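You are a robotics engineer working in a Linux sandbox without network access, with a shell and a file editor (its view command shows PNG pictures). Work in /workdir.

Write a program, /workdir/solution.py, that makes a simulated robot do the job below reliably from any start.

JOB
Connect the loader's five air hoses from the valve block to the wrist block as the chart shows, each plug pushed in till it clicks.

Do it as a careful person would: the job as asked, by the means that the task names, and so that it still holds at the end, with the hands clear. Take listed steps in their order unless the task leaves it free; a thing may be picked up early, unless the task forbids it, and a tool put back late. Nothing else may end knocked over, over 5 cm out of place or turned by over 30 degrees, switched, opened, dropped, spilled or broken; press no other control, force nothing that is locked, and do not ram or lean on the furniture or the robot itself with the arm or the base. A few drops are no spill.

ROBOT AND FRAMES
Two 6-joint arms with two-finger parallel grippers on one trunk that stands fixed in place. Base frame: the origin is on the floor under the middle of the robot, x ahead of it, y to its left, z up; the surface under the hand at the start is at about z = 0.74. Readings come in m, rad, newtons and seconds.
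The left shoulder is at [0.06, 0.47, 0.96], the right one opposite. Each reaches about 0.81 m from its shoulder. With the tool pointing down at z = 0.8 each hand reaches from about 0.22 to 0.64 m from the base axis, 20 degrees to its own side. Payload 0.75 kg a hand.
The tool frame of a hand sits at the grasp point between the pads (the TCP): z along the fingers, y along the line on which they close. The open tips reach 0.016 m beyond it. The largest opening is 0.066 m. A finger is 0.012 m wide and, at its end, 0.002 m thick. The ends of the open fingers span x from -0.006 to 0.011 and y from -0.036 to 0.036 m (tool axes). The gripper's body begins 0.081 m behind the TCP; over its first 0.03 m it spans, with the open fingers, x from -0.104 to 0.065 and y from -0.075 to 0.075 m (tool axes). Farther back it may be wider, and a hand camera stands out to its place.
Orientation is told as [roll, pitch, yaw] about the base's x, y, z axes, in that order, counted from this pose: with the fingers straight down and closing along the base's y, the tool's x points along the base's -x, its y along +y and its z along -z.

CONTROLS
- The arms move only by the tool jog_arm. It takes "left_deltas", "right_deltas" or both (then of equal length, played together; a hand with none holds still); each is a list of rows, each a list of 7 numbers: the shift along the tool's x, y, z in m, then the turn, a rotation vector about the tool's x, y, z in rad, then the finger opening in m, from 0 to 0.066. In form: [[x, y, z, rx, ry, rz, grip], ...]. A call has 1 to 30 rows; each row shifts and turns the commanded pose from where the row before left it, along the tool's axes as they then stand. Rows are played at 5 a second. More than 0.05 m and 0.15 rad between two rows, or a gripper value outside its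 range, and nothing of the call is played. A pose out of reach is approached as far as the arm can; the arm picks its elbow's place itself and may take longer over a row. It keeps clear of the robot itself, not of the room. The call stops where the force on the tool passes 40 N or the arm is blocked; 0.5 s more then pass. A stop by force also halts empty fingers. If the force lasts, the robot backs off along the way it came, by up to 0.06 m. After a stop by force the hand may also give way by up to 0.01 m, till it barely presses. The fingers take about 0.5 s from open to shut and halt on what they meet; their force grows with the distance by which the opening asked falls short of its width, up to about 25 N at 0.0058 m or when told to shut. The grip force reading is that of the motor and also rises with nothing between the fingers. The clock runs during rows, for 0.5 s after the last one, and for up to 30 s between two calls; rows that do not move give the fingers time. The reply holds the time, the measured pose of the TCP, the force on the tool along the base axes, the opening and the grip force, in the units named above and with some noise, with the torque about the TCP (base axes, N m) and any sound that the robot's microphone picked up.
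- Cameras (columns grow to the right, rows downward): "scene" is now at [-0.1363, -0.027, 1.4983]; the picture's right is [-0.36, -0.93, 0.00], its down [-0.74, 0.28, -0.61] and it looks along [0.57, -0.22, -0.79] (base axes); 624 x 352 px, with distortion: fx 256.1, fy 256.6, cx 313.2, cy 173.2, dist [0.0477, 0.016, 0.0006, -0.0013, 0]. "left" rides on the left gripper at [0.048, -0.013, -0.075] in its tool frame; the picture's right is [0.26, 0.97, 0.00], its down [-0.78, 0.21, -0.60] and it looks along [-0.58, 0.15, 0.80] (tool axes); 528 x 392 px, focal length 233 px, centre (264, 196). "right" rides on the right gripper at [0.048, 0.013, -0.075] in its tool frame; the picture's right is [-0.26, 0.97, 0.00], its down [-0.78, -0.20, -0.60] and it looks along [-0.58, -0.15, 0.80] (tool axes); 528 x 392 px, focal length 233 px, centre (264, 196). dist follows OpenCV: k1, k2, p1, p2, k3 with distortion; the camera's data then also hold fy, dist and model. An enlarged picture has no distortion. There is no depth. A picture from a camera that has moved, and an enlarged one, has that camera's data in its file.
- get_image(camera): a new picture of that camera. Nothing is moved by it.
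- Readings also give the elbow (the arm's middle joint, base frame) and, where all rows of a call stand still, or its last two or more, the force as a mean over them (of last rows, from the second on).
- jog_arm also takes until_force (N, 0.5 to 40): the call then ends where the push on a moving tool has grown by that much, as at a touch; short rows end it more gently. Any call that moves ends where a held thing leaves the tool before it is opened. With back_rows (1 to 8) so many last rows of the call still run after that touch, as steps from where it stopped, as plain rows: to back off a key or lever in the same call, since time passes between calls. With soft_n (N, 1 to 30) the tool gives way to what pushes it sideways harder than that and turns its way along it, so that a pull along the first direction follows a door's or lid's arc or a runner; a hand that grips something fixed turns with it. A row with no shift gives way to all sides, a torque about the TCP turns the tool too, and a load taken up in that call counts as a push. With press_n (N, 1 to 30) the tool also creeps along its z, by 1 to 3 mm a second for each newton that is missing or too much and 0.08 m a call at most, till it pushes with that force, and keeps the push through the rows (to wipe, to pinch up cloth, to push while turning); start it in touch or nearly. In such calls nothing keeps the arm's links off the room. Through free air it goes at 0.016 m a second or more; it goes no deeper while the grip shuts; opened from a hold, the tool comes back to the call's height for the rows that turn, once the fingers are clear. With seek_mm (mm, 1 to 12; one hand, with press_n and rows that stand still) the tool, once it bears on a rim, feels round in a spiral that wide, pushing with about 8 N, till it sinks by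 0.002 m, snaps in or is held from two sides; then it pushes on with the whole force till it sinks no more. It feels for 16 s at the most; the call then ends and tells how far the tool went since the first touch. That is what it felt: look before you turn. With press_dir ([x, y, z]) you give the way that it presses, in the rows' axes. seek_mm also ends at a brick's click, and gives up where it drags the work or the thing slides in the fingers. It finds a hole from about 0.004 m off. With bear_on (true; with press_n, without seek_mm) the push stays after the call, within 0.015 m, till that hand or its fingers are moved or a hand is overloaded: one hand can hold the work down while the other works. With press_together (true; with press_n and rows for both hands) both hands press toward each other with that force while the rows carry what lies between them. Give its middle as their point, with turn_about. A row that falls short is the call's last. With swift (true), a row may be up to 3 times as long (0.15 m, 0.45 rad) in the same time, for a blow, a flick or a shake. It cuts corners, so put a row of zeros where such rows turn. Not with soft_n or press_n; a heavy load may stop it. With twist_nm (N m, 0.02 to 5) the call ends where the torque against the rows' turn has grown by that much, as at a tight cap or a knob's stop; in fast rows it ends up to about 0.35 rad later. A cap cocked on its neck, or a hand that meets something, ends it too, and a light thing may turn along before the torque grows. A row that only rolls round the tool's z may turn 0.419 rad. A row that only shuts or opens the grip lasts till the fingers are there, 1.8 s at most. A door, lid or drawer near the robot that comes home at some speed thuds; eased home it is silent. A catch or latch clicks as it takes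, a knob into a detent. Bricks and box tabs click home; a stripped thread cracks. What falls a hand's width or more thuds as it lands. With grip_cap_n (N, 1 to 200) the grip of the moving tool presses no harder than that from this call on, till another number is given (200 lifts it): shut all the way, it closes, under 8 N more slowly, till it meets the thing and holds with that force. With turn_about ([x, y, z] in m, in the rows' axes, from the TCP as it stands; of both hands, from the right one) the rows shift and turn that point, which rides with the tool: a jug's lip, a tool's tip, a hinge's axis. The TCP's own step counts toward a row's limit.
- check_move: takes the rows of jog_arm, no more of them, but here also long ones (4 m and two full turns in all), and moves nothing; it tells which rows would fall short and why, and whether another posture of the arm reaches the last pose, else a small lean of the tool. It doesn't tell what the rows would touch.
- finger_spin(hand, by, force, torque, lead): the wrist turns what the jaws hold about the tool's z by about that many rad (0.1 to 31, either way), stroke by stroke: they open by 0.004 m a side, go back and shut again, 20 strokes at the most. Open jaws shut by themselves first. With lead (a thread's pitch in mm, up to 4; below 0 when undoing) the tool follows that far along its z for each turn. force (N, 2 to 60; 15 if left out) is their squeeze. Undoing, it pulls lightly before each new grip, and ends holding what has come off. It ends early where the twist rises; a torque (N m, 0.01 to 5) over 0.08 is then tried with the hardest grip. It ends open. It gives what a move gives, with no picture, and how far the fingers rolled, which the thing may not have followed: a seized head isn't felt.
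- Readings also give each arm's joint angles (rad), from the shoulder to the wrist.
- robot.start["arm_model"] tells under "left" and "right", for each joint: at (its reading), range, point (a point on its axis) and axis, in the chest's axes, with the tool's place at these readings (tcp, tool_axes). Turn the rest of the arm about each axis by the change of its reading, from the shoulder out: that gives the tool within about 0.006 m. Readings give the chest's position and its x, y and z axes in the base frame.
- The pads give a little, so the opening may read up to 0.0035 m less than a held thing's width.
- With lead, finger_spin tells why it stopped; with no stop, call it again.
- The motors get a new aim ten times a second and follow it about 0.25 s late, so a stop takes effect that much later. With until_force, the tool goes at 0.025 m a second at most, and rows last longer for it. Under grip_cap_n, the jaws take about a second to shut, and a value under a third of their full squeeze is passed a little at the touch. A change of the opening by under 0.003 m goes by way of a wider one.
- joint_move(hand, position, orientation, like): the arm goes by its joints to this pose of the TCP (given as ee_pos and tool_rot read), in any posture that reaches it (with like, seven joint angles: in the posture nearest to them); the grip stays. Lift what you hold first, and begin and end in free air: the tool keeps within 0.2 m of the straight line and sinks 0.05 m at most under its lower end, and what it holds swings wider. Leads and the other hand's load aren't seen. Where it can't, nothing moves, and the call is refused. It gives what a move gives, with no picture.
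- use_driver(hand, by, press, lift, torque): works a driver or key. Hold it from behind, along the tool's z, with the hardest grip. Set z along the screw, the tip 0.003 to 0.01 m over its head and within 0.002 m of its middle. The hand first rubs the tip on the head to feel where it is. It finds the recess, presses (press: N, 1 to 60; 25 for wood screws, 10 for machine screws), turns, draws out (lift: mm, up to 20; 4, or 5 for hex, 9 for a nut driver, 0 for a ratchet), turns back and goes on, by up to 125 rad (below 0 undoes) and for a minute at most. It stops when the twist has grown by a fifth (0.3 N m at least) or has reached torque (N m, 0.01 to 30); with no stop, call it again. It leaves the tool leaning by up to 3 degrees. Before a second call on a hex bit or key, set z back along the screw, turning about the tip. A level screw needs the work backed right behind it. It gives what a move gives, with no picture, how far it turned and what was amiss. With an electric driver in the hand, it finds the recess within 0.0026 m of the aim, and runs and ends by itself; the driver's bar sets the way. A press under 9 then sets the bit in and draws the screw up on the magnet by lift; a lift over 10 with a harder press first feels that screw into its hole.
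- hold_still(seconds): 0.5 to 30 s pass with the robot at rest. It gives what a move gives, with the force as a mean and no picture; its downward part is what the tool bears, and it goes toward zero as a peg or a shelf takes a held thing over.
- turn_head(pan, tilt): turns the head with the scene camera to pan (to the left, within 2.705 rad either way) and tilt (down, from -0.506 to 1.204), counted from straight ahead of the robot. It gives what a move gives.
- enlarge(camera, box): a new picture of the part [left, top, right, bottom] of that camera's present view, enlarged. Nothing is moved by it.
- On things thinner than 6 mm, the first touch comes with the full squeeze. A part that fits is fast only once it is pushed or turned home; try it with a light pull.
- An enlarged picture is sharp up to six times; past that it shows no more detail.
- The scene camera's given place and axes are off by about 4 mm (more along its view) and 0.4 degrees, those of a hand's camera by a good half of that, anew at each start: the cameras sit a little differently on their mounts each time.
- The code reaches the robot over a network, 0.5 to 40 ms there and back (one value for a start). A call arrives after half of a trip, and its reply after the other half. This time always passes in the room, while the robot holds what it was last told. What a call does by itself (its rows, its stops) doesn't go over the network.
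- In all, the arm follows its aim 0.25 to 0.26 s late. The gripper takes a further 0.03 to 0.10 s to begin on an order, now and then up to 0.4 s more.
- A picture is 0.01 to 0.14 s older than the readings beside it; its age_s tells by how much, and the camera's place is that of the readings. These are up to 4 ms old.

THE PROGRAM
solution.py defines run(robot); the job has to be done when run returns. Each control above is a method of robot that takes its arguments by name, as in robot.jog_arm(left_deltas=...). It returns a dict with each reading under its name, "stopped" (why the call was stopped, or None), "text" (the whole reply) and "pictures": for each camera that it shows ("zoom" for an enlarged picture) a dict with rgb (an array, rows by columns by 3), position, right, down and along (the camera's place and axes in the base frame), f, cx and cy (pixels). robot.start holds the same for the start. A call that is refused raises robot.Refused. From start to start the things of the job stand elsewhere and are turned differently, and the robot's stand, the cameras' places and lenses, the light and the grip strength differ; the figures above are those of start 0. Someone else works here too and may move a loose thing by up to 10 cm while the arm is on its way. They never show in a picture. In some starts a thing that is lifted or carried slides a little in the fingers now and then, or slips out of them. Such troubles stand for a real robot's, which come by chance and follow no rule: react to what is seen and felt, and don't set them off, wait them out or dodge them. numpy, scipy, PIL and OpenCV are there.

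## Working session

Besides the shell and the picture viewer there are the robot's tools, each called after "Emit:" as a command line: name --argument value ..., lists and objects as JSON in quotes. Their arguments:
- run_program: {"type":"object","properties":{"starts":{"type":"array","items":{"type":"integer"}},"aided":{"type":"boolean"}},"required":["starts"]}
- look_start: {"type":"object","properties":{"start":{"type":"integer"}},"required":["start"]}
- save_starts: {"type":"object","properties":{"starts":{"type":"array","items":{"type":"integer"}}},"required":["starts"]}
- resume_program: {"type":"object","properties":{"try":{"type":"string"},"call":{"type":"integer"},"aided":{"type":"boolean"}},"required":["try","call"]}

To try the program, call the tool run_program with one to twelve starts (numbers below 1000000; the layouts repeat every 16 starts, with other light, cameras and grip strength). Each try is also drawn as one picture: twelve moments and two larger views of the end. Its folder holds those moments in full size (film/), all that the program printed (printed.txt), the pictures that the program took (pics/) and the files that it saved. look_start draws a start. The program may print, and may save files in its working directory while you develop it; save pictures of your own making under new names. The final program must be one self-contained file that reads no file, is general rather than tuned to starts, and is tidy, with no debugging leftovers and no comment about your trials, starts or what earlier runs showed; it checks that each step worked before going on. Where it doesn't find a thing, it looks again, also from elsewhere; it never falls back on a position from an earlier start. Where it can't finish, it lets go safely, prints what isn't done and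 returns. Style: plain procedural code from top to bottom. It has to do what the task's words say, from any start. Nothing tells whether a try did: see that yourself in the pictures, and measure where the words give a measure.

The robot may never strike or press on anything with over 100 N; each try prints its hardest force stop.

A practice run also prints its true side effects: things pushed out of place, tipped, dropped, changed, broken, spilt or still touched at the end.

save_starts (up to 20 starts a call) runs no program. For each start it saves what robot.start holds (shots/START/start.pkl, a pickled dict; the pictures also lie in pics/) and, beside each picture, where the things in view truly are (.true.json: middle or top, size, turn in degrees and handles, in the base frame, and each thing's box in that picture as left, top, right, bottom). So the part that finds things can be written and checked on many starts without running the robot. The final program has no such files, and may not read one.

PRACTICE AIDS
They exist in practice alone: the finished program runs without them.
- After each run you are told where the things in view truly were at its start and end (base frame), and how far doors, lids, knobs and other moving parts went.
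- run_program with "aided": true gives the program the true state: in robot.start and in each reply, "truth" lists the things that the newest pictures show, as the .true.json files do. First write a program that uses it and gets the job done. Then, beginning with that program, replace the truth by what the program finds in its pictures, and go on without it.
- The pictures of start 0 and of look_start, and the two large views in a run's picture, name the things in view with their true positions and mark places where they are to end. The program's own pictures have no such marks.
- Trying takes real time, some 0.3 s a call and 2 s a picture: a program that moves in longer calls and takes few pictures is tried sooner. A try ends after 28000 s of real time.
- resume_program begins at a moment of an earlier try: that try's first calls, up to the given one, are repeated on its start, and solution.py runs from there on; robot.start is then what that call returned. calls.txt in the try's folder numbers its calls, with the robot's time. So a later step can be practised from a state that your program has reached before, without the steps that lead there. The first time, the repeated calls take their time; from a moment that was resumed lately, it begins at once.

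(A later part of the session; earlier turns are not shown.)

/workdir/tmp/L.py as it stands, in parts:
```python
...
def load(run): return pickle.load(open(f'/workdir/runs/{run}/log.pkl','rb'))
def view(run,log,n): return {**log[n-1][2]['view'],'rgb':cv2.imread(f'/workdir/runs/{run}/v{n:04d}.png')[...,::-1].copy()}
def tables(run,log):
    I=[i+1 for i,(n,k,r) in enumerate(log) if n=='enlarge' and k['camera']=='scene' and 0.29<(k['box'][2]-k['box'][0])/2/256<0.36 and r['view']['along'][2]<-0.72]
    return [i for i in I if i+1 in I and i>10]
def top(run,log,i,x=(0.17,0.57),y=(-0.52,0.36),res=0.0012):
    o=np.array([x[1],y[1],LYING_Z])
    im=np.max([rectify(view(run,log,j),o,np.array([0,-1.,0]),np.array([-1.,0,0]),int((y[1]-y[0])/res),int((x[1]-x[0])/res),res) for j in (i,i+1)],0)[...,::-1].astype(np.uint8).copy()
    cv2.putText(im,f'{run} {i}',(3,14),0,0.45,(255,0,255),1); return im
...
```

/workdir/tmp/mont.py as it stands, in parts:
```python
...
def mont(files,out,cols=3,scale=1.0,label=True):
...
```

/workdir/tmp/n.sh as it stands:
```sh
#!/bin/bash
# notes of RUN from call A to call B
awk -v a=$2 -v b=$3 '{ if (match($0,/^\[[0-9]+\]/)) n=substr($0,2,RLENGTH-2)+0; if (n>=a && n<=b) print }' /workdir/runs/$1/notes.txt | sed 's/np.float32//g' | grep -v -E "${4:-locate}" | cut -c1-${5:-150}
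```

```bash
cd /workdir; tmp/n.sh 023_start5 286 320 "locate|check" 140;  tmp/n.sh 023_start6 10 53 "locate|check|chart|block" 140
```

```text
[289] plugs 
     ('green', 1) [ 0.299 -0.31 ] -80 gap 98 risk 0.00 
     ('blue', 0) [0.282 0.267] 88 gap 100 risk 0.00 
     ('green', 0) [0.225 0.145] 96 gap 49 risk 0.00 
     ('blue', 1) [ 0.269 -0.195] -92 gap 10 risk 1.00
[290] plan ('green', 1) right pitch 26.0 roll 0.0 cost 0.0892
[293] near [((0.92301345), {'blue': (0.099999994), 'red': (0.099999994), 'yellow': (0.099999994), 'white': (0.099999994)})]
[293] close 0.5251 [2.985 3.789 3.329] [-1.015  6.789  3.329] [ 0.155 -0.988 -0.018]
[294] plan ('green', 1) right pitch 26.0 roll 0.0 cost 0.0892
[296] near [((0.83967733), {'blue': (0.099999994), 'red': (0.099999994), 'yellow': (0.099999994), 'white': (0.099999994)})]
[296] close 0.4453 [ 0.447 -1.38  -0.291] [-0.553  8.62   3.038] [ 0.165 -0.986 -0.015]
[297]   touch [  2.991   0.833 -21.681] [0.6 1.3 2. ]
[298]   touch [  1.253  -0.516 -13.045] [0.4 1.3 2.8]
[299]   touch [ 0.018  0.626 -9.328] [0.1 2.2 2. ]
[300]   touch [-0.746  0.244 -5.951] [0.6 1.1 2.9]
[301]   touch [ 0.543  0.18  -3.798] [-0.4  2.4  9.8]
[302]   touch [ 0.467  0.36  -3.65 ] [-1.4  2.6 16.7]
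[303] gripped 0.0163 32.4 [-2.793  0.955 17.903]
[305] hold 0.5737 [3.757 2.572 9.921] [-0.897  0.003  0.441] 0.0162
[305] insert ('green', 1) roll -8.0
[305] well 1.8237 9.9214 [13.926 11.048 12.638  9.921]
[305] open place [ 0.294 -0.304  0.748] [ 0.324 -0.244  0.748] room 0.045 plug [ 0.294 -0.304  0.748] anchor [0.515 0.092 0.785]
[309]   touch [  3.015   0.764 -54.073] [0.9 1.3 2.3]
[310]   touch [  2.625  -1.912 -45.974] [-0.5 -0.6  0.9]
[311]   touch [  2.059  -0.296 -37.337] [0.3 1.2 2.2]
[312]   touch [ -0.395   0.176 -30.669] [0.7 0.9 1.7]
[313]   touch [  0.494  -0.006 -23.641] [0.3 1.1 1.8]
[314]   touch [ -0.031   0.969 -14.468] [-0.1  1.8  1.7]
[315]   touch [ 0.296 -0.215 -8.724] [0.4 1.3 2. ]
[316]   touch [-0.606  0.152 -5.829] [0.6 0.8 0.9]
[317]   touch [-0.606  0.366 -4.603] [-0.7  3.2  7.2]
[318]   touch [-0.606  0.366 -4.603] [-2.4  1.5 12.7]
[320] == after ('green', 1) FAILED 349.0
[10] error left [-5.8   12.096 -0.852] [-0.097  0.386  2.951]
[14] error right [-13.556  16.709   5.949] [ 2.329 -1.98   0.126]
[17] plugs 
     ('red', 1) [ 0.481 -0.406] -88 gap 82 risk 0.00 
     ('red', 0) [0.475 0.054] 88 gap 42 risk 0.00 
     ('yellow', 1) [ 0.397 -0.227] -88 gap 70 risk 0.01 
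     ('blue', 0) [0.269 0.226] 92 gap 44 risk 0.00 
     ('white', 0) [0.304 0.135] 88 gap 29 risk 0.02 
     ('blue', 1) [ 0.224 -0.229] -108 gap 41 risk 0.00 
     ('white', 1) [ 0.29  -0.326] -92 gap 76 risk 0.07 
     ('yellow', 0) [0.401 0.235] 88 gap 41 risk 0.18 
     ('green', 0) [0.226 0.178] 88 gap 42 risk 0.52
[18] plan ('red', 1) right pitch 26.0 roll 16.0 cost 0.6239
[21] near [((0.9656385), {'blue': (0.1), 'yellow': (0.1), 'green': (0.1), 'white': (0.1)})]
[21] close 0.6125 [-10.842  -0.405   0.184] [0.158 3.595 0.184] [ 0.007 -0.999 -0.047]
[22] plan ('red', 1) right pitch 26.0 roll 8.0 cost 0.156
[24] near [((0.82285357), {'blue': (0.1), 'yellow': (0.1), 'green': (0.1), 'white': (0.1)})]
[24] close 0.6155 [-0.079  0.981  0.935] [0.921 3.981 1.119] [ 0.012 -0.999 -0.053]
[25]   touch [  1.23    0.559 -12.939] [-3.4 -0.9  2.4]
[26]   touch [  0.83    1.011 -10.088] [-1.3 -0.3  3. ]
[27]   touch [-0.133  1.715 -8.16 ] [0.9 0.3 1.6]
[28]   touch [ 0.149  1.263 -7.133] [-1.4 -0.1  6.2]
[29]   touch [ 0.193  1.249 -7.044] [-3.3  0.3  9.2]
[30] gripped 0.0157 33.0 [-3.01  -1.011 19.857]
[32] hold 0.5924 [-3.678 -0.195 18.834] [-0.877 -0.008  0.48 ] 0.0157
[32] insert ('red', 1) roll 0.0
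[32] well 12.5024 18.8336 [18.834]
[35] error right [-14.269  17.258   5.336] [ 2.196 -2.734 -0.301]
[37]   glide -0.03 [-31.314  -0.816  -2.665] [-4.1 -6.6  1.4] None
[38] hold 0.6305 [-4.596  0.286 21.881] [-0.885 -0.019  0.466] 0.0142
[38] ring [ 1.738 -1.923] size -0.0084 arc 72 height 0.6802 rms 0.104
[38] sight [-1.248  1.855 -1.469] nose [-30.316   1.24   -5.973]
[38] well 14.4977 21.881 [18.834]
[38] open place [ 0.44  -0.105  0.748] [ 0.34  -0.125  0.748] room 0.0378 plug [ 0.44  -0.105  0.748] anchor [0.511 0.13  0.785]
[42]   touch [  3.544  -1.864 -52.281] [-2.6 -4.2  2.2]
[43]   touch [  1.056   0.812 -44.901] [-3.1 -4.   2.4]
[44]   touch [ -0.551  -0.095 -36.814] [-3.7 -4.5  2. ]
[45]   touch [  0.23    0.439 -28.87 ] [-1.5 -3.6  3.3]
[46]   touch [  0.4     0.463 -20.598] [-2.8 -3.9  3. ]
[47]   touch [ -0.501  -0.332 -12.883] [-3.  -4.2  4.2]
[48]   touch [ 0.297  0.092 -8.562] [-2.8 -4.3  3.6]
[49]   touch [-0.317 -0.011 -5.865] [-2.  -4.8  2.9]
[50]   touch [-0.114 -0.2   -2.693] [-2.5 -2.8  3.1]
[51]   touch [-1.321  0.882 -1.732] [-4.4 -5.1  8.6]
[53] == after ('red', 1) FAILED 62.4
```

```bash
cd /workdir; cat > tmp/T.py <<'E'
# chosen table views of a run: python3 T.py RUN k1 k2 ... (indices into the list of rounds), or call numbers with c prefix
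from L import *
run=sys.argv[1]; log=load(run); I=tables(run,log); print(I)
pick=[min(I,key=lambda i:abs(i-int(a))) for a in sys.argv[2:]]
mont([top(run,log,i,res=0.0011) for i in pick],'/workdir/tmp/a.png',2)
E
cd tmp; python3 T.py 023_start7 16 60 105 150 520 550; cd ..; tmp/n.sh 023_start7 10 18 "locate|check|chart|block" 140;  tmp/n.sh 023_start7 58 62 "locate|check|chart|block" 140; tmp/n.sh 023_start7 148 155 "locate|check|chart|block" 140
```

```text
[]
[10] error left [ 0.357  0.269 -3.044] [-0.457 -0.052  0.914]
[14] error right [3.685 3.364 2.964] [-1.436 -1.177  2.132]
[17] plugs 
     ('red', 0) [0.48  0.034] 84 gap 42 risk 0.00 
     ('red', 1) [ 0.463 -0.425] -92 gap 54 risk 0.00 
     ('yellow', 1) [ 0.422 -0.361] -88 gap 40 risk 0.02 
     ('yellow', 0) [0.422 0.098] 88 gap 66 risk 0.02 
     ('white', 1) [ 0.325 -0.406] -88 gap 54 risk 0.00 
     ('white', 0) [0.319 0.054] 88 gap 39 risk 0.00 
     ('blue', 1) [ 0.291 -0.335] -88 gap 29 risk 0.00 
     ('blue', 0) [0.275 0.125] 92 gap 56 risk 0.20 
     ('green', 1) [ 0.25 -0.36] -84 gap 35 risk 0.43
[18] plan ('red', 0) right pitch 26.0 roll -16.0 cost 1.8129
[61] plugs 
     ('red', 1) [ 0.448 -0.336] -72 gap 21 risk 0.00 
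     ('white', 0) [0.319 0.053] 88 gap 39 risk 0.00 
     ('blue', 1) [ 0.291 -0.335] -88 gap 29 risk 0.00 
     ('blue', 0) [0.275 0.125] 92 gap 56 risk 0.01 
     ('white', 1) [ 0.325 -0.406] -88 gap 54 risk 0.11 
     ('yellow', 0) [0.421 0.098] 88 gap 69 risk 0.27 
     ('yellow', 1) [ 0.422 -0.361] -88 gap 22 risk 0.34 
     ('green', 1) [ 0.25 -0.36] -84 gap 35 risk 0.83
[62] plan ('red', 1) right pitch 26.0 roll 0.0 cost 0.0891
[151] plugs 
     ('yellow', 0) [0.416 0.018] 68 gap 7 risk 1.00 
     ('white', 1) [ 0.325 -0.406] -88 gap 54 risk 1.00 
     ('white', 0) [0.319 0.054] 88 gap 39 risk 1.00 
     ('blue', 1) [ 0.291 -0.335] -88 gap 29 risk 1.00 
     ('green', 1) [ 0.25 -0.36] -84 gap 35 risk 1.00 
     ('blue', 0) [0.275 0.125] 92 gap 56 risk 1.37
[152] plan ('yellow', 0) right pitch 26.0 roll 8.0 cost 0.7959
[155] near [((0.7455398), {'blue': (0.1), 'red': (0.0010058595), 'green': (0.1), 'white': (0.1)})]
[155] == after ('yellow', 0) FAILED 172.5Traceback (most recent call last):
  File "/workdir/tmp/T.py", line 4, in <module>
    pick=[min(I,key=lambda i:abs(i-int(a))) for a in sys.argv[2:]]
          ~~~^^^^^^^^^^^^^^^^^^^^^^^^^^^^^^
ValueError: min() iterable argument is empty
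```

View /workdir/tmp/a.png

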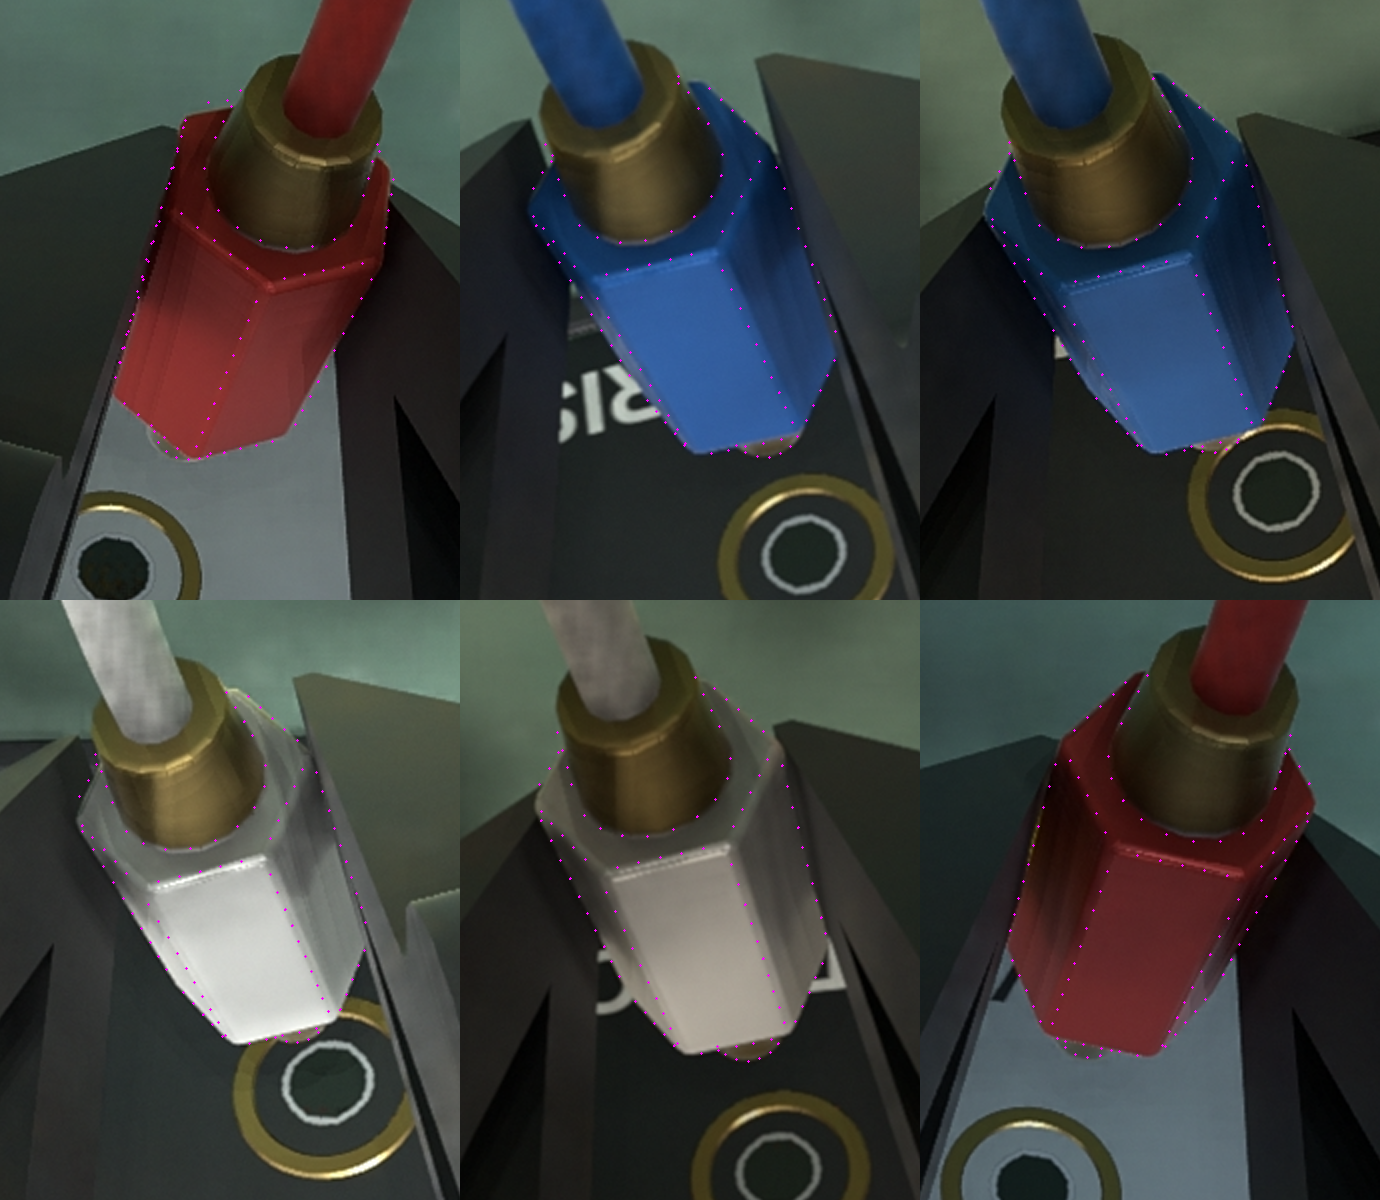

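```bash
cd /workdir/tmp; python3 - <<'E'
s=open('L.py').read()
a=s.index('def tables'); b=s.index('def top')
s=s[:a]+'''def tables(run,log):
    import re
    N=[int(m) for m in re.findall(r'^\\[(\\d+)\\] plugs',open(f'/workdir/runs/{run}/notes.txt').read(),re.M)]
    return sorted({n-1 for n in N if all(log[j][0]=='enlarge' and log[j][1]['camera']=='scene' for j in (n-1,n-2))})
'''+s[b:]
open('L.py','w').write(s)
E
rm a.png; python3 T.py 023_start7 16 60 105 150 520 550
```

```text
[16, 60, 105, 150, 158, 205, 213, 257, 265, 310, 318, 374, 382, 425, 433, 441, 449, 495, 503, 511, 519, 551, 583]
```

View /workdir/tmp/a.png

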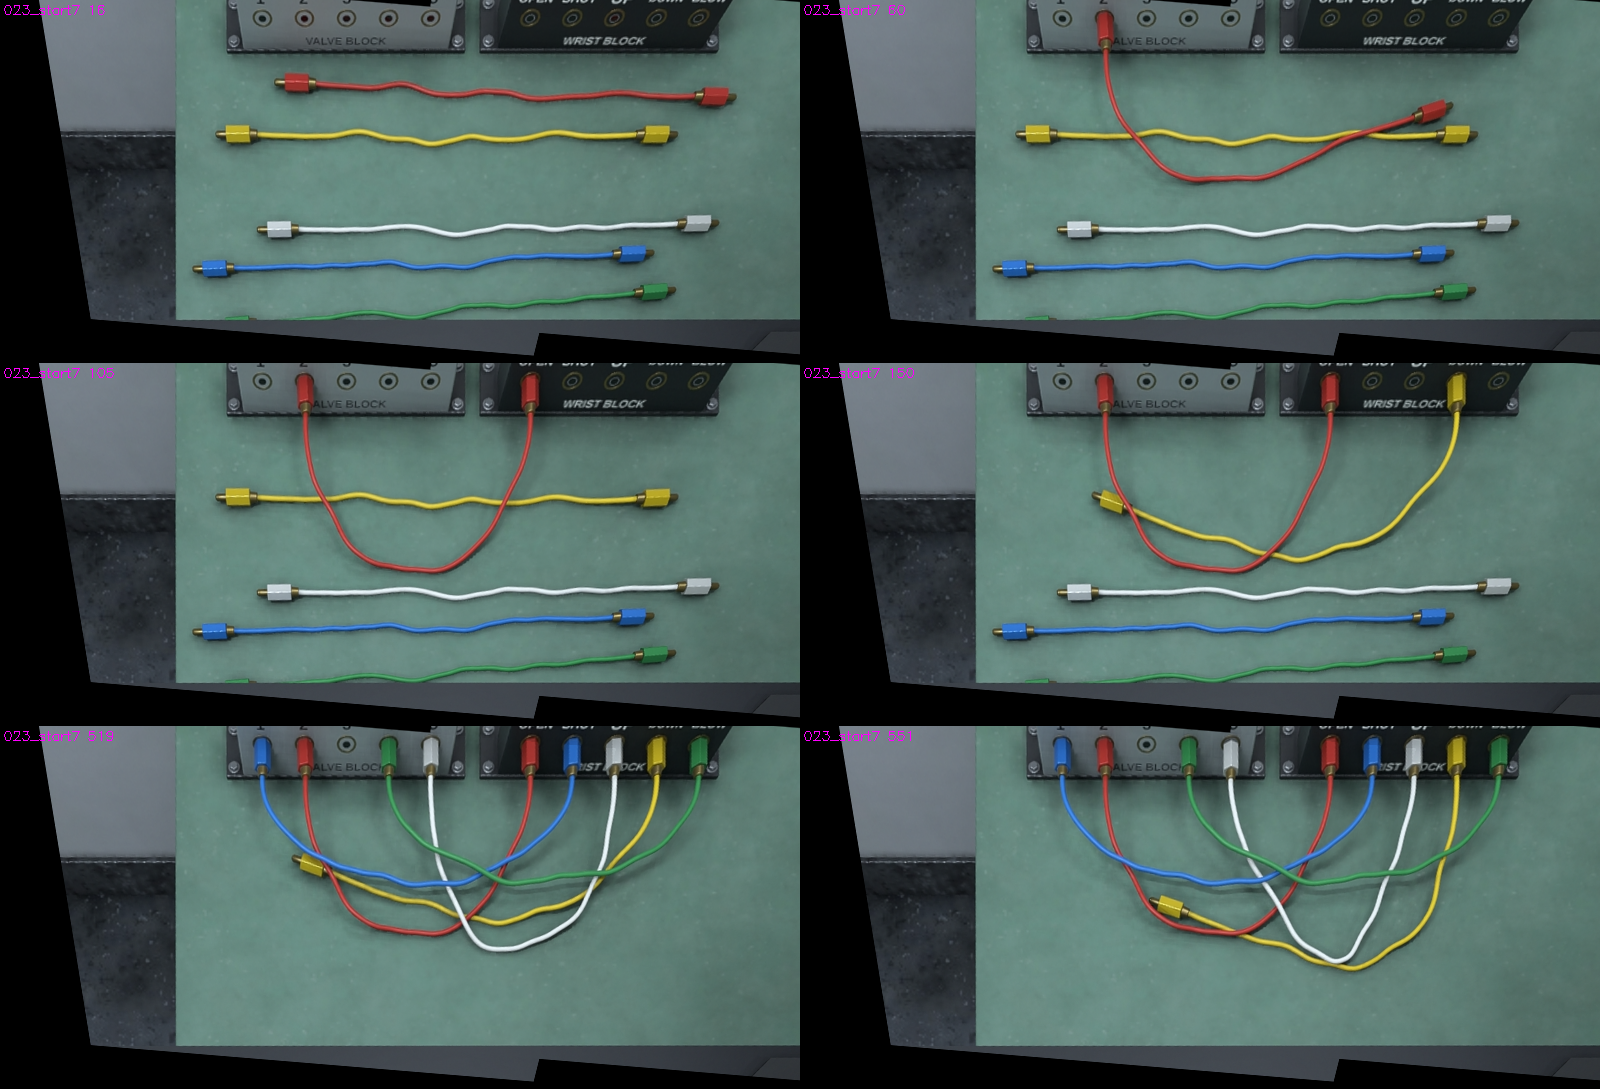

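```bash
cd /workdir/tmp; rm a.png; python3 - <<'E'
from L import *
ims=[]
for run,ks in (('023_start13',(16,62,108,336,665,824)),('023_start15',(16,60,328,490,546,616))):
    log=load(run); I=tables(run,log)
    ims+=[top(run,log,min(I,key=lambda i:abs(i-k)),y=(-0.45,0.3),res=0.0014) for k in ks]
mont(ims,'a.png',3)
E
```

```text
(no output)
```

View /workdir/tmp/a.png

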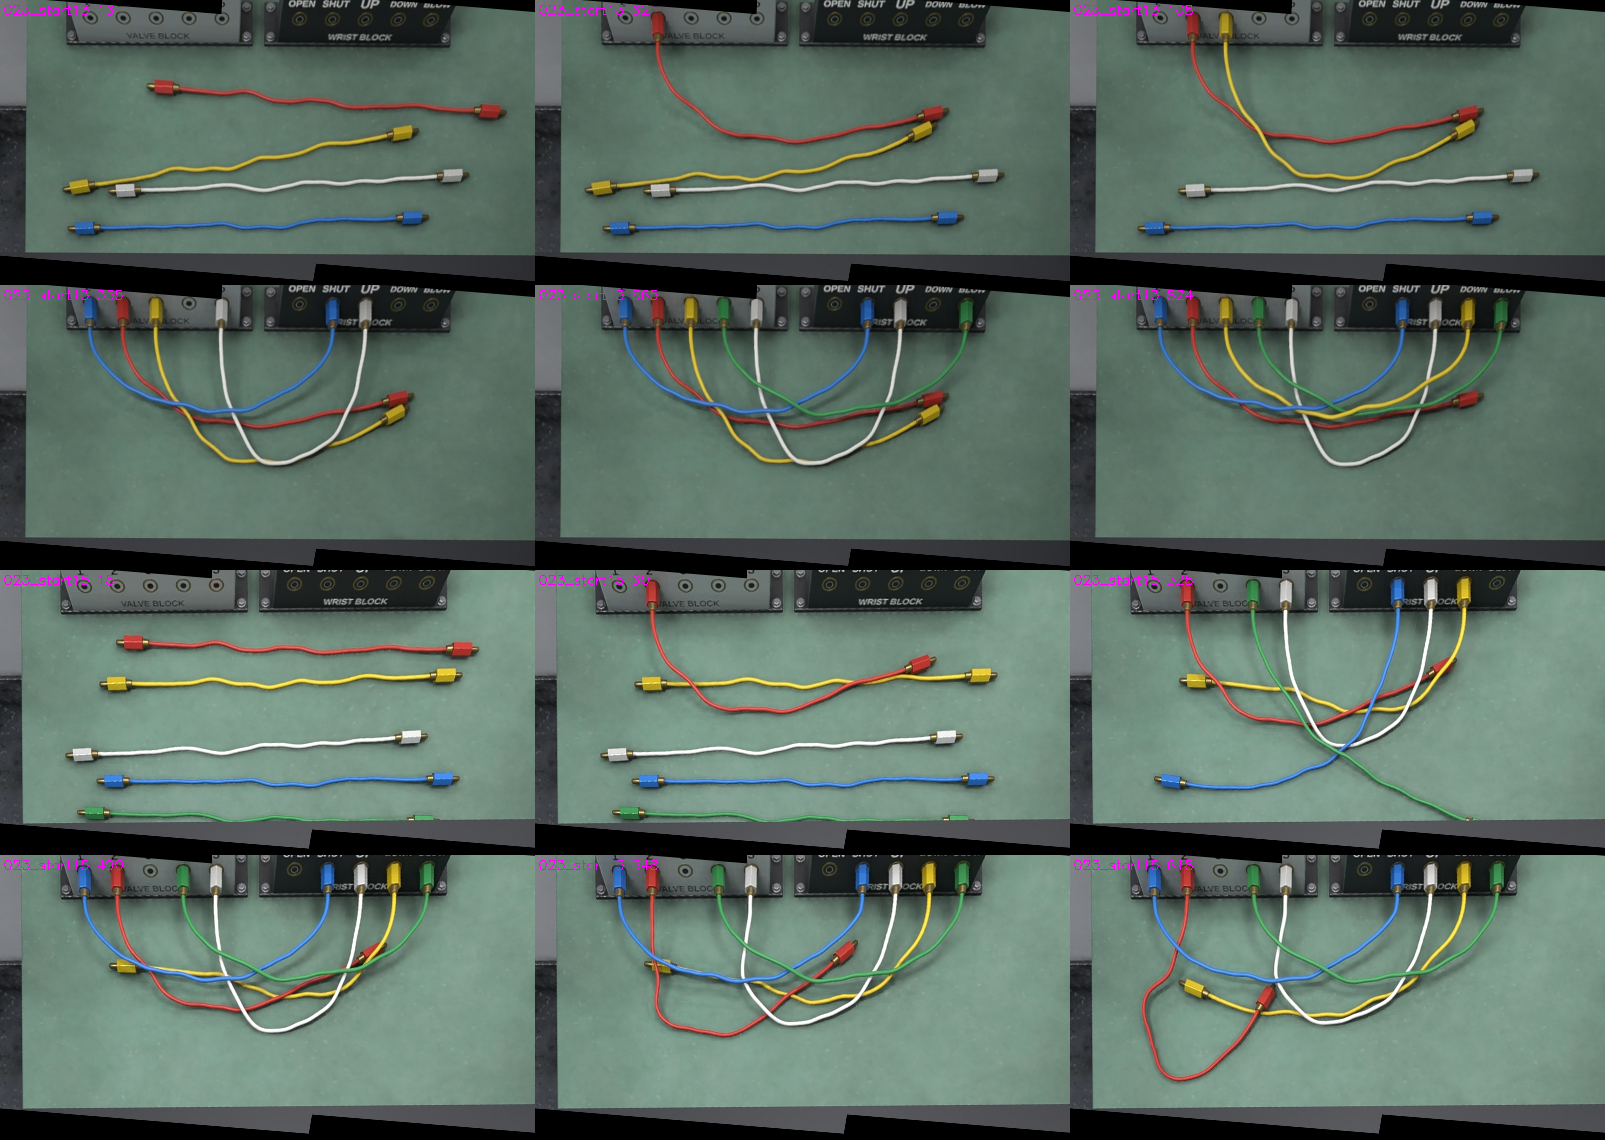

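```bash
cd /workdir/tmp; rm a.png; python3 - <<'E'
from L import *
ims=[]
for run,ks in (('023_start12',(16,104,161,216,320,355,495,518,574,608,693,729)),):
    log=load(run); I=tables(run,log)
    ims+=[top(run,log,min(I,key=lambda i:abs(i-k)),y=(-0.45,0.3),res=0.0014) for k in ks]
mont(ims,'a.png',3)
E
cd ..; tmp/n.sh 023_start12 102 112 "locate|check" 140; tmp/n.sh 023_start12 318 352 "locate|check|touch" 140;  tmp/n.sh 023_start12 690 726 "locate|check|touch" 140
```

```text
[105] plugs 
     ('green', 0) [0.449 0.101] 52 gap 8 risk 1.00 
     ('red', 0) [0.362 0.281] 88 gap 52 risk 1.00 
     ('green', 1) [ 0.338 -0.336] -92 gap 79 risk 1.00 
     ('white', 0) [0.32 0.22] 88 gap 39 risk 1.02 
     ('blue', 1) [ 0.266 -0.238] -84 gap 49 risk 1.00 
     ('blue', 0) [0.226 0.216] 92 gap 85 risk 1.01 
     ('white', 1) [ 0.324 -0.236] -88 gap 14 risk 1.58 
     ('red', 1) [ 0.309 -0.167] -108 gap 9 risk 2.00
[106] plan ('green', 0) left pitch 26.0 roll 0.0 cost 0.0545
[109] near [((0.8523021), {'blue': (0.099999994), 'red': (0.099999994), 'yellow': (0.010501414), 'white': (0.07274274)})]
[109] close 0.4407 [-4.379  2.677  5.504] [-6.379 -9.323  5.504] [ 0.526  0.849 -0.049]
[110] plan ('green', 0) left pitch 26.0 roll 0.0 cost 0.0323
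[112] near [((0.62171364), {'blue': (0.1), 'red': (0.1), 'yellow': (0.0095782), 'white': (0.08315664)})]
[112] == after ('green', 0) FAILED 123.1
[321] plugs 
     ('green', 0) [0.45  0.101] 52 gap 8 risk 1.00 
     ('white', 0) [0.319 0.208] 92 gap 84 risk 1.01 
     ('blue', 1) [ 0.266 -0.238] -84 gap 100 risk 1.00 
     ('blue', 0) [0.226 0.216] 92 gap 84 risk 1.01
[322] plan ('green', 0) left pitch 26.0 roll 0.0 cost 0.0742
[325] near [((0.8712219), {'blue': (0.099999994), 'red': (0.069643244), 'yellow': (0.010501414), 'white': (0.07431794)})]
[325] close 0.4626 [-0.321  8.696  1.766] [-2.321 -5.304  1.766] [0.542 0.838 0.067]
[326] plan ('green', 0) left pitch 26.0 roll 0.0 cost 0.0319
[328] near [((0.70642835), {'blue': (0.099999994), 'red': (0.072787404), 'yellow': (0.010929296), 'white': (0.094328925)})]
[328] close 0.4089 [-3.33   0.465  0.201] [-4.33  -4.535  0.201] [ 0.551  0.835 -0.012]
[337] gripped 0.0135 32.8 [-1.277  0.953 14.408]
[339] hold 0.448 [ 5.506 -2.511  5.181] [-0.955  0.021  0.295] 0.0137
[352] == after ('green', 0) FAILED 384.2
[694] plugs 
     ('green', 0) [ 0.236 -0.193] 120 gap 100 risk 0.00
[695] plan ('green', 0) right pitch 20.0 roll 8.0 cost 3.4781
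[698] near [((0.9669965), {'blue': (0.1), 'red': (0.1), 'yellow': (0.1), 'white': (0.1)})]
[698] close 0.5962 [-14.126   7.603   0.326] [ 2.874 -3.397  0.326] [-0.544  0.839  0.002]
[700] plan ('green', 0) right pitch 20.0 roll 8.0 cost 3.478
[702] near [((0.9320767), {'blue': (0.1), 'red': (0.1), 'yellow': (0.1), 'white': (0.1)})]
[702] close 0.6072 [-0.101 -1.599  0.92 ] [ 2.899 -3.599  1.246] [-0.536  0.844 -0.005]
[708] gripped 0.0159 32.8 [-1.985 -0.025 17.724]
[710] hold 0.6335 [-2.519  1.35  18.156] [-0.939 -0.003  0.343] 0.0159
[710] insert ('green', 0) roll 40.0
[710] well -3.569 18.1565 [18.146 17.614 17.298 16.68  16.767 18.156]
[710] open place [ 0.227 -0.201  0.748] [ 0.287 -0.231  0.748] room 0.045 plug [ 0.227 -0.201  0.748] anchor [ 0.512 -0.235  0.785]
[726] == after ('green', 0) FAILED 788.8
```

View /workdir/tmp/a.png

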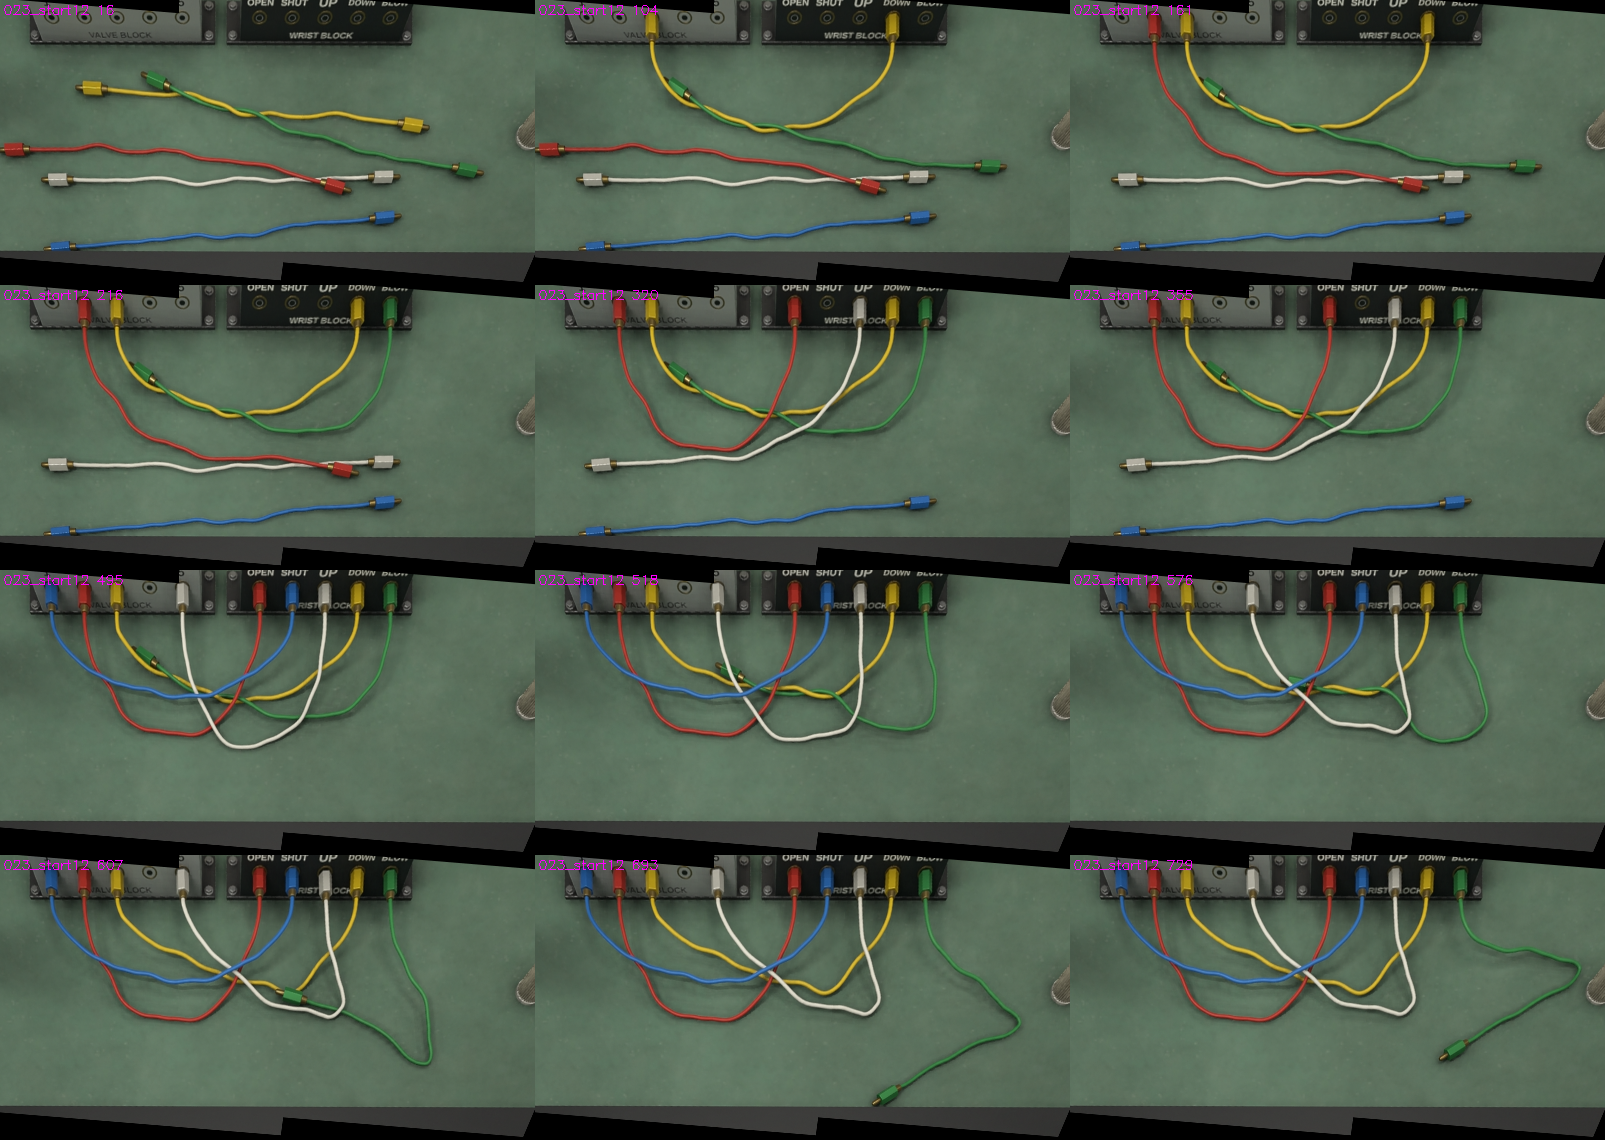

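```bash
cd /workdir/tmp; python3 - <<'E'
from L import *
for run in ('023_start12','023_start7'):
    log=load(run); last={}
    for n,(name,k,r) in enumerate(log,1):
        for t in r.get('truth',[]):
            if 'plug' in t['name'] and t['centre'][0]>0.495 and t['centre'][2]>0.78:
                key=(t['name'][:5],t['centre'][1]>-0.03-0.1*(run[-1]=='7'))
                v=round(t['centre'][0]*1e3,1)
                if key not in last or abs(last[key][-1][1]-v)>0.3: last.setdefault(key,[]).append((n,v))
    for k,v in last.items(): print(run,k,v)
print(t)
E
cd ..; for s in 0 5 6 7 8 9 10 11 12 13 14 15; do echo "$s: $(grep '] port' runs/023_start$s/notes.txt | tail -10 | awk '{printf "%s%s %.1f; ", substr($3,1,1),$4,$7}')"; done
```

```text
023_start12 ('yello', True) [(50, 498.0), (51, 499.0), (53, 500.0), (54, 504.0), (601, 503.0), (605, 502.0)]
023_start12 ('yello', False) [(94, 498.0), (95, 499.0), (96, 500.0), (97, 504.0)]
023_start12 ('red h', True) [(150, 498.0), (151, 499.0), (153, 501.0), (154, 504.0)]
023_start12 ('green', False) [(205, 496.0), (206, 498.0), (207, 499.0), (208, 500.0), (209, 503.0), (210, 504.0), (605, 502.0)]
023_start12 ('white', False) [(257, 496.0), (258, 498.0), (259, 499.0), (260, 502.0), (261, 504.0), (516, 503.0), (571, 502.0), (573, 501.0), (648, 502.0), (650, 503.0), (651, 504.0)]
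023_start12 ('red h', False) [(310, 498.0), (311, 499.0), (312, 500.0), (313, 504.0)]
023_start12 ('white', True) [(388, 496.0), (389, 498.0), (390, 499.0), (391, 500.0), (393, 502.0), (394, 504.0), (571, 502.0)]
023_start12 ('blue ', False) [(434, 496.0), (435, 498.0), (436, 500.0), (438, 504.0)]
023_start12 ('blue ', True) [(484, 496.0), (485, 498.0), (486, 499.0), (487, 501.0), (488, 504.0)]
023_start7 ('red h', True) [(49, 497.0), (50, 498.0), (51, 499.0), (52, 500.0), (53, 504.0)]
023_start7 ('red h', False) [(94, 496.0), (95, 498.0), (96, 499.0), (98, 503.0), (99, 504.0)]
023_start7 ('yello', False) [(139, 497.0), (140, 499.0), (141, 500.0), (142, 501.0), (143, 504.0)]
023_start7 ('white', False) [(191, 497.0), (192, 498.0), (194, 499.0), (196, 500.0), (197, 501.0), (198, 504.0), (549, 503.0)]
023_start7 ('white', True) [(247, 498.0), (248, 499.0), (249, 500.0), (250, 503.0), (251, 504.0), (546, 503.0), (550, 502.0)]
023_start7 ('blue ', False) [(298, 496.0), (299, 498.0), (300, 499.0), (301, 500.0), (302, 502.0), (303, 504.0)]
023_start7 ('green', False) [(360, 498.0), (361, 499.0), (364, 500.0), (367, 504.0)]
023_start7 ('green', True) [(415, 496.0), (416, 498.0), (417, 500.0), (418, 503.0), (419, 504.0)]
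023_start7 ('blue ', True) [(484, 497.0), (485, 499.0), (487, 500.0), (488, 504.0)]
023_start7 ('yello', True) [(617, 498.0), (618, 499.0), (619, 502.0), (620, 504.0)]
{'name': 'new cartridge', 'centre': [0.385, -0.6, 0.77], 'size': [0.038, 0.038, 0.06], 'yaw': 90.0, 'tilt': 0, 'foot_top_z': [0.74, 0.8]}
0: b0 -0.4; r0 0.0; y0 0.4; g0 0.2; w0 1.0; b1 0.2; r1 0.4; y1 0.6; g1 0.2; w1 0.4; 
5: b0 -0.4; r0 -0.2; y0 0.4; g0 1.4; w0 0.2; b1 0.0; r1 0.6; y1 -0.2; g1 0.4; w1 1.0; 
6: b0 -0.6; r0 0.2; y0 0.0; g0 -0.6; w0 0.0; b1 0.0; r1 -0.6; y1 0.2; g1 0.0; w1 0.2; 
7: b0 -0.6; r0 0.0; y0 -0.2; g0 0.2; w0 2.8; b1 0.0; r1 0.2; y1 0.0; g1 0.2; w1 0.4; 
8: b0 -0.2; r0 0.4; y0 0.0; g0 0.2; w0 0.0; b1 0.2; r1 1.0; y1 0.2; g1 0.4; w1 0.2; 
9: b0 0.8; r0 -1.0; y0 -0.2; g0 -0.4; w0 0.0; b1 -0.4; r1 -0.4; y1 0.0; g1 0.6; w1 0.6; 
10: b0 0.0; r0 0.0; y0 0.0; g0 0.0; w0 0.0; b1 -0.4; r1 0.4; y1 0.6; g1 0.4; w1 0.8; 
11: b0 0.0; r0 0.0; y0 -0.2; g0 0.2; w0 0.6; b1 0.2; r1 0.2; y1 0.0; g1 0.4; w1 0.8; 
12: b0 -1.0; r0 0.2; y0 1.8; g0 0.0; w0 1.4; b1 -0.8; r1 -0.6; y1 0.8; g1 1.8; w1 0.0; 
13: b0 -0.6; r0 -1.2; y0 -0.2; g0 -1.0; w0 0.2; b1 0.0; r1 5.6; y1 0.0; g1 0.8; w1 -0.2; 
14: b0 -0.4; r0 -0.8; y0 -1.0; g0 1.0; w0 0.0; b1 0.0; r1 0.4; y1 0.0; g1 -0.2; w1 0.4; 
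15: b0 -0.8; r0 0.0; y0 -1.0; g0 -1.0; w0 0.8; b1 -0.4; r1 0.2; y1 -0.2; g1 0.0; w1 0.0; 
```

```bash
cd /workdir; X="locate|check|chart|block|     \(|plugs"; tmp/n.sh 023_start13 505 582 "$X|touch|glide" 150 | head -50; echo; tmp/n.sh 023_start11 490 516 "$X" 200; echo; tmp/n.sh 023_start10 256 285 "$X|touch" 220;
```

```text
[529] plan ('green', 1) right pitch 26.0 roll -32.0 cost 2.8389
[532] near [((0.8682611), {'blue': (0.1), 'red': (0.1), 'yellow': (0.1), 'white': (0.014822868)})]
[532] close 0.5002 [2.253 3.754 0.872] [5.253 5.754 0.872] [-0.451 -0.892 -0.041]
[539] plan ('green', 1) right pitch 26.0 roll -24.0 cost 1.7471
[541] near [((0.8192356), {'blue': (0.1), 'red': (0.1), 'yellow': (0.1), 'white': (0.010884765)})]
[541] close 0.509 [-4.572 -4.636 -2.377] [ 3.428  3.364 -1.505] [-0.434 -0.901 -0.01 ]
[547] gripped 0.0141 33.3 [-3.778 -0.093 20.653]
[549] hold 0.5762 [-3.901 -0.552 19.374] [-0.913 -0.001  0.408] 0.0148
[549] insert ('green', 1) roll -8.0
[549] well 12.7386 19.3743 [13.604 13.925 19.374]
[550] STOP right stopped in row 1 (right hand): the held thing left the tool; the commanded pose is now the measured one []
[552] == after ('green', 1) FAILED 546.2
[575] port blue 0 1.0 0.2622 -0.6
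[575] port red 0 1.0 0.3042 -1.4
[575] port yellow 0 0.9922 0.3 -0.4
[575] port green 0 1.0 0.3062 -1.0
[575] port white 0 1.0 0.3272 0.2
[576] port blue 1 1.0 0.2608 -0.2
[576] port red 1 0.0 0.0 2.0
[576] port yellow 1 0.0 0.0 4.6
[576] port green 1 0.0 0.0 8.4
[576] port white 1 1.0 0.3265 -0.2
[576] open place [ 0.229 -0.189  0.748] [ 0.299 -0.169  0.748] room 0.045 plug [ 0.223 -0.203  0.748] anchor [0.478 0.034 0.785]
[577] open place [ 0.235 -0.175  0.748] [ 0.315 -0.175  0.748] room 0.045 plug [ 0.223 -0.203  0.748] anchor [0.478 0.034 0.785]
[578] open place [ 0.243 -0.161  0.748] [ 0.323 -0.141  0.748] room 0.045 plug [ 0.223 -0.203  0.748] anchor [0.478 0.034 0.785]
[579] open place [ 0.251 -0.147  0.748] [ 0.351 -0.187  0.748] room 0.045 plug [ 0.223 -0.203  0.748] anchor [0.478 0.034 0.785]
[580] open place [ 0.259 -0.133  0.748] [ 0.309 -0.033  0.748] room 0.0446 plug [ 0.223 -0.203  0.748] anchor [0.478 0.034 0.785]
[582] pull ('green', 1) right (array([ 0.259, -0.133,  0.748]), np.float64(1.1519173063162575), array([0.05, 0.1 , 0.  ]))

[494] plan ('green', 0) left pitch 26.0 roll 0.0 cost 0.0743
[497] near [((0.9288028), {'blue': (0.1), 'red': (0.1), 'yellow': (0.1), 'white': (0.1)})]
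[497] close 0.5138 [-9.343 -7.964 -4.252] [-0.343  0.036 -4.252] [-0.252  0.966 -0.057]
[499] plan ('green', 0) left pitch 26.0 roll 8.0 cost 0.3928
[501] near [((0.8260465), {'blue': (0.1), 'red': (0.1), 'yellow': (0.1), 'white': (0.07623179)})]
[501] close 0.5403 [ 2.549 -2.467  3.53 ] [ 0.549 -4.467 -0.722] [-0.269  0.959 -0.087]
[502]   touch [ 0.626  1.775 -6.96 ] [ 1.8 -3.   0.4]
[503]   touch [ 0.897  1.132 -2.924] [ 0.7 -5.3 -0.5]
[504]   touch [ 1.094  0.436 -1.668] [ 4.1 -9.3  4.3]
[505]   touch [ 1.006  0.409 -1.629] [ 3.9 -9.9  4.4]
[506]   touch [ 0.899  0.478 -1.566] [  4.3 -11.    6.1]
[507] gripped 0.0158 33.0 [-3.337  4.127 14.979]
[509] STOP left stopped in row 2 (left hand): the held thing left the tool; the commanded pose is now the measured one []
[509]   touch [ -1.838   1.029 -23.548] [-1.1  1.9 -0.5]
[511] == after ('green', 0) FAILED 548.3
[512] STOP left None ['left hand out of reach, approached as far as the arm can: row 2 (row 2: joint 2 at its end (1 is at the shoulder); short by 0.007 m and 0.0 rad)']
[516] plan ('green', 0) left pitch 26.0 roll 0.0 cost 0.0979

[260] plan ('green', 0) left pitch 14.0 roll 16.0 cost 1.3847
[263] near [((0.97409415), {'blue': (0.039), 'red': (0.1), 'yellow': (0.1), 'white': (0.1)})]
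[263] close 0.5738 [-0.902  1.105 -1.602] [ 0.098 -0.895 -1.602] [-0.496  0.868 -0.04 ]
[264] plan ('green', 0) left pitch 26.0 roll 24.0 cost 1.635
[266] near [((0.82234424), {'blue': (0.04353125), 'red': (0.1), 'yellow': (0.1), 'white': (0.1)})]
[266] close 0.5832 [ 0.693 -1.059  2.486] [ 5.693 -5.059  0.884] [-0.513  0.857 -0.036]
[272] gripped 0.0141 32.8 [-2.951  1.479 14.409]
[274] hold 0.613 [-6.461  0.89  18.708] [-0.91   0.004  0.415] 0.0141
[274] insert ('green', 0) roll -8.0
[274] well 13.9989 18.7083 [11.389 11.504 18.708]
[276] STOP left None ['left hand out of reach, approached as far as the arm can: row 2 (row 2: joint 2, 5 at its end (1 is at the shoulder); short by 0.003 m and 0.035 rad)']
[277] error left [-4.499  1.84  -3.406] [-0.74   0.675  1.315]
[278] STOP left None ['left hand out of reach, approached as far as the arm can: row 1 (row 1: joint 2 at its end (1 is at the shoulder); short by 0.004 m and 0.035 rad)']
[279] STOP left None ['left hand out of reach, approached as far as the arm can: row 3 (row 3: joint 2, 5 at its end (1 is at the shoulder); short by 0.005 m and 0.035 rad)']
[280]   glide -0.03 [-194.308   54.477   39.901] [  9.3 -13.   -1. ] None
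[281] hold 0.6182 [-6.152  0.657 17.421] [-0.898  0.012  0.439] 0.0141
[281] ring hidden 0
[281] sight None nose [-194.174   53.685   40.315]
[281] well 12.797 17.4205 [11.389 11.504 18.708]
[283]   glide -0.023 [-35.942  15.475   7.646] [  6.6 -11.6  -3.8] None
[284]   glide -0.017 [-16.832   5.618   1.997] [ 6.  -8.1 -4.1] None
[285]   glide -0.012 [-12.368   1.381   1.471] [ 6.2 -8.4 -5. ] None
```

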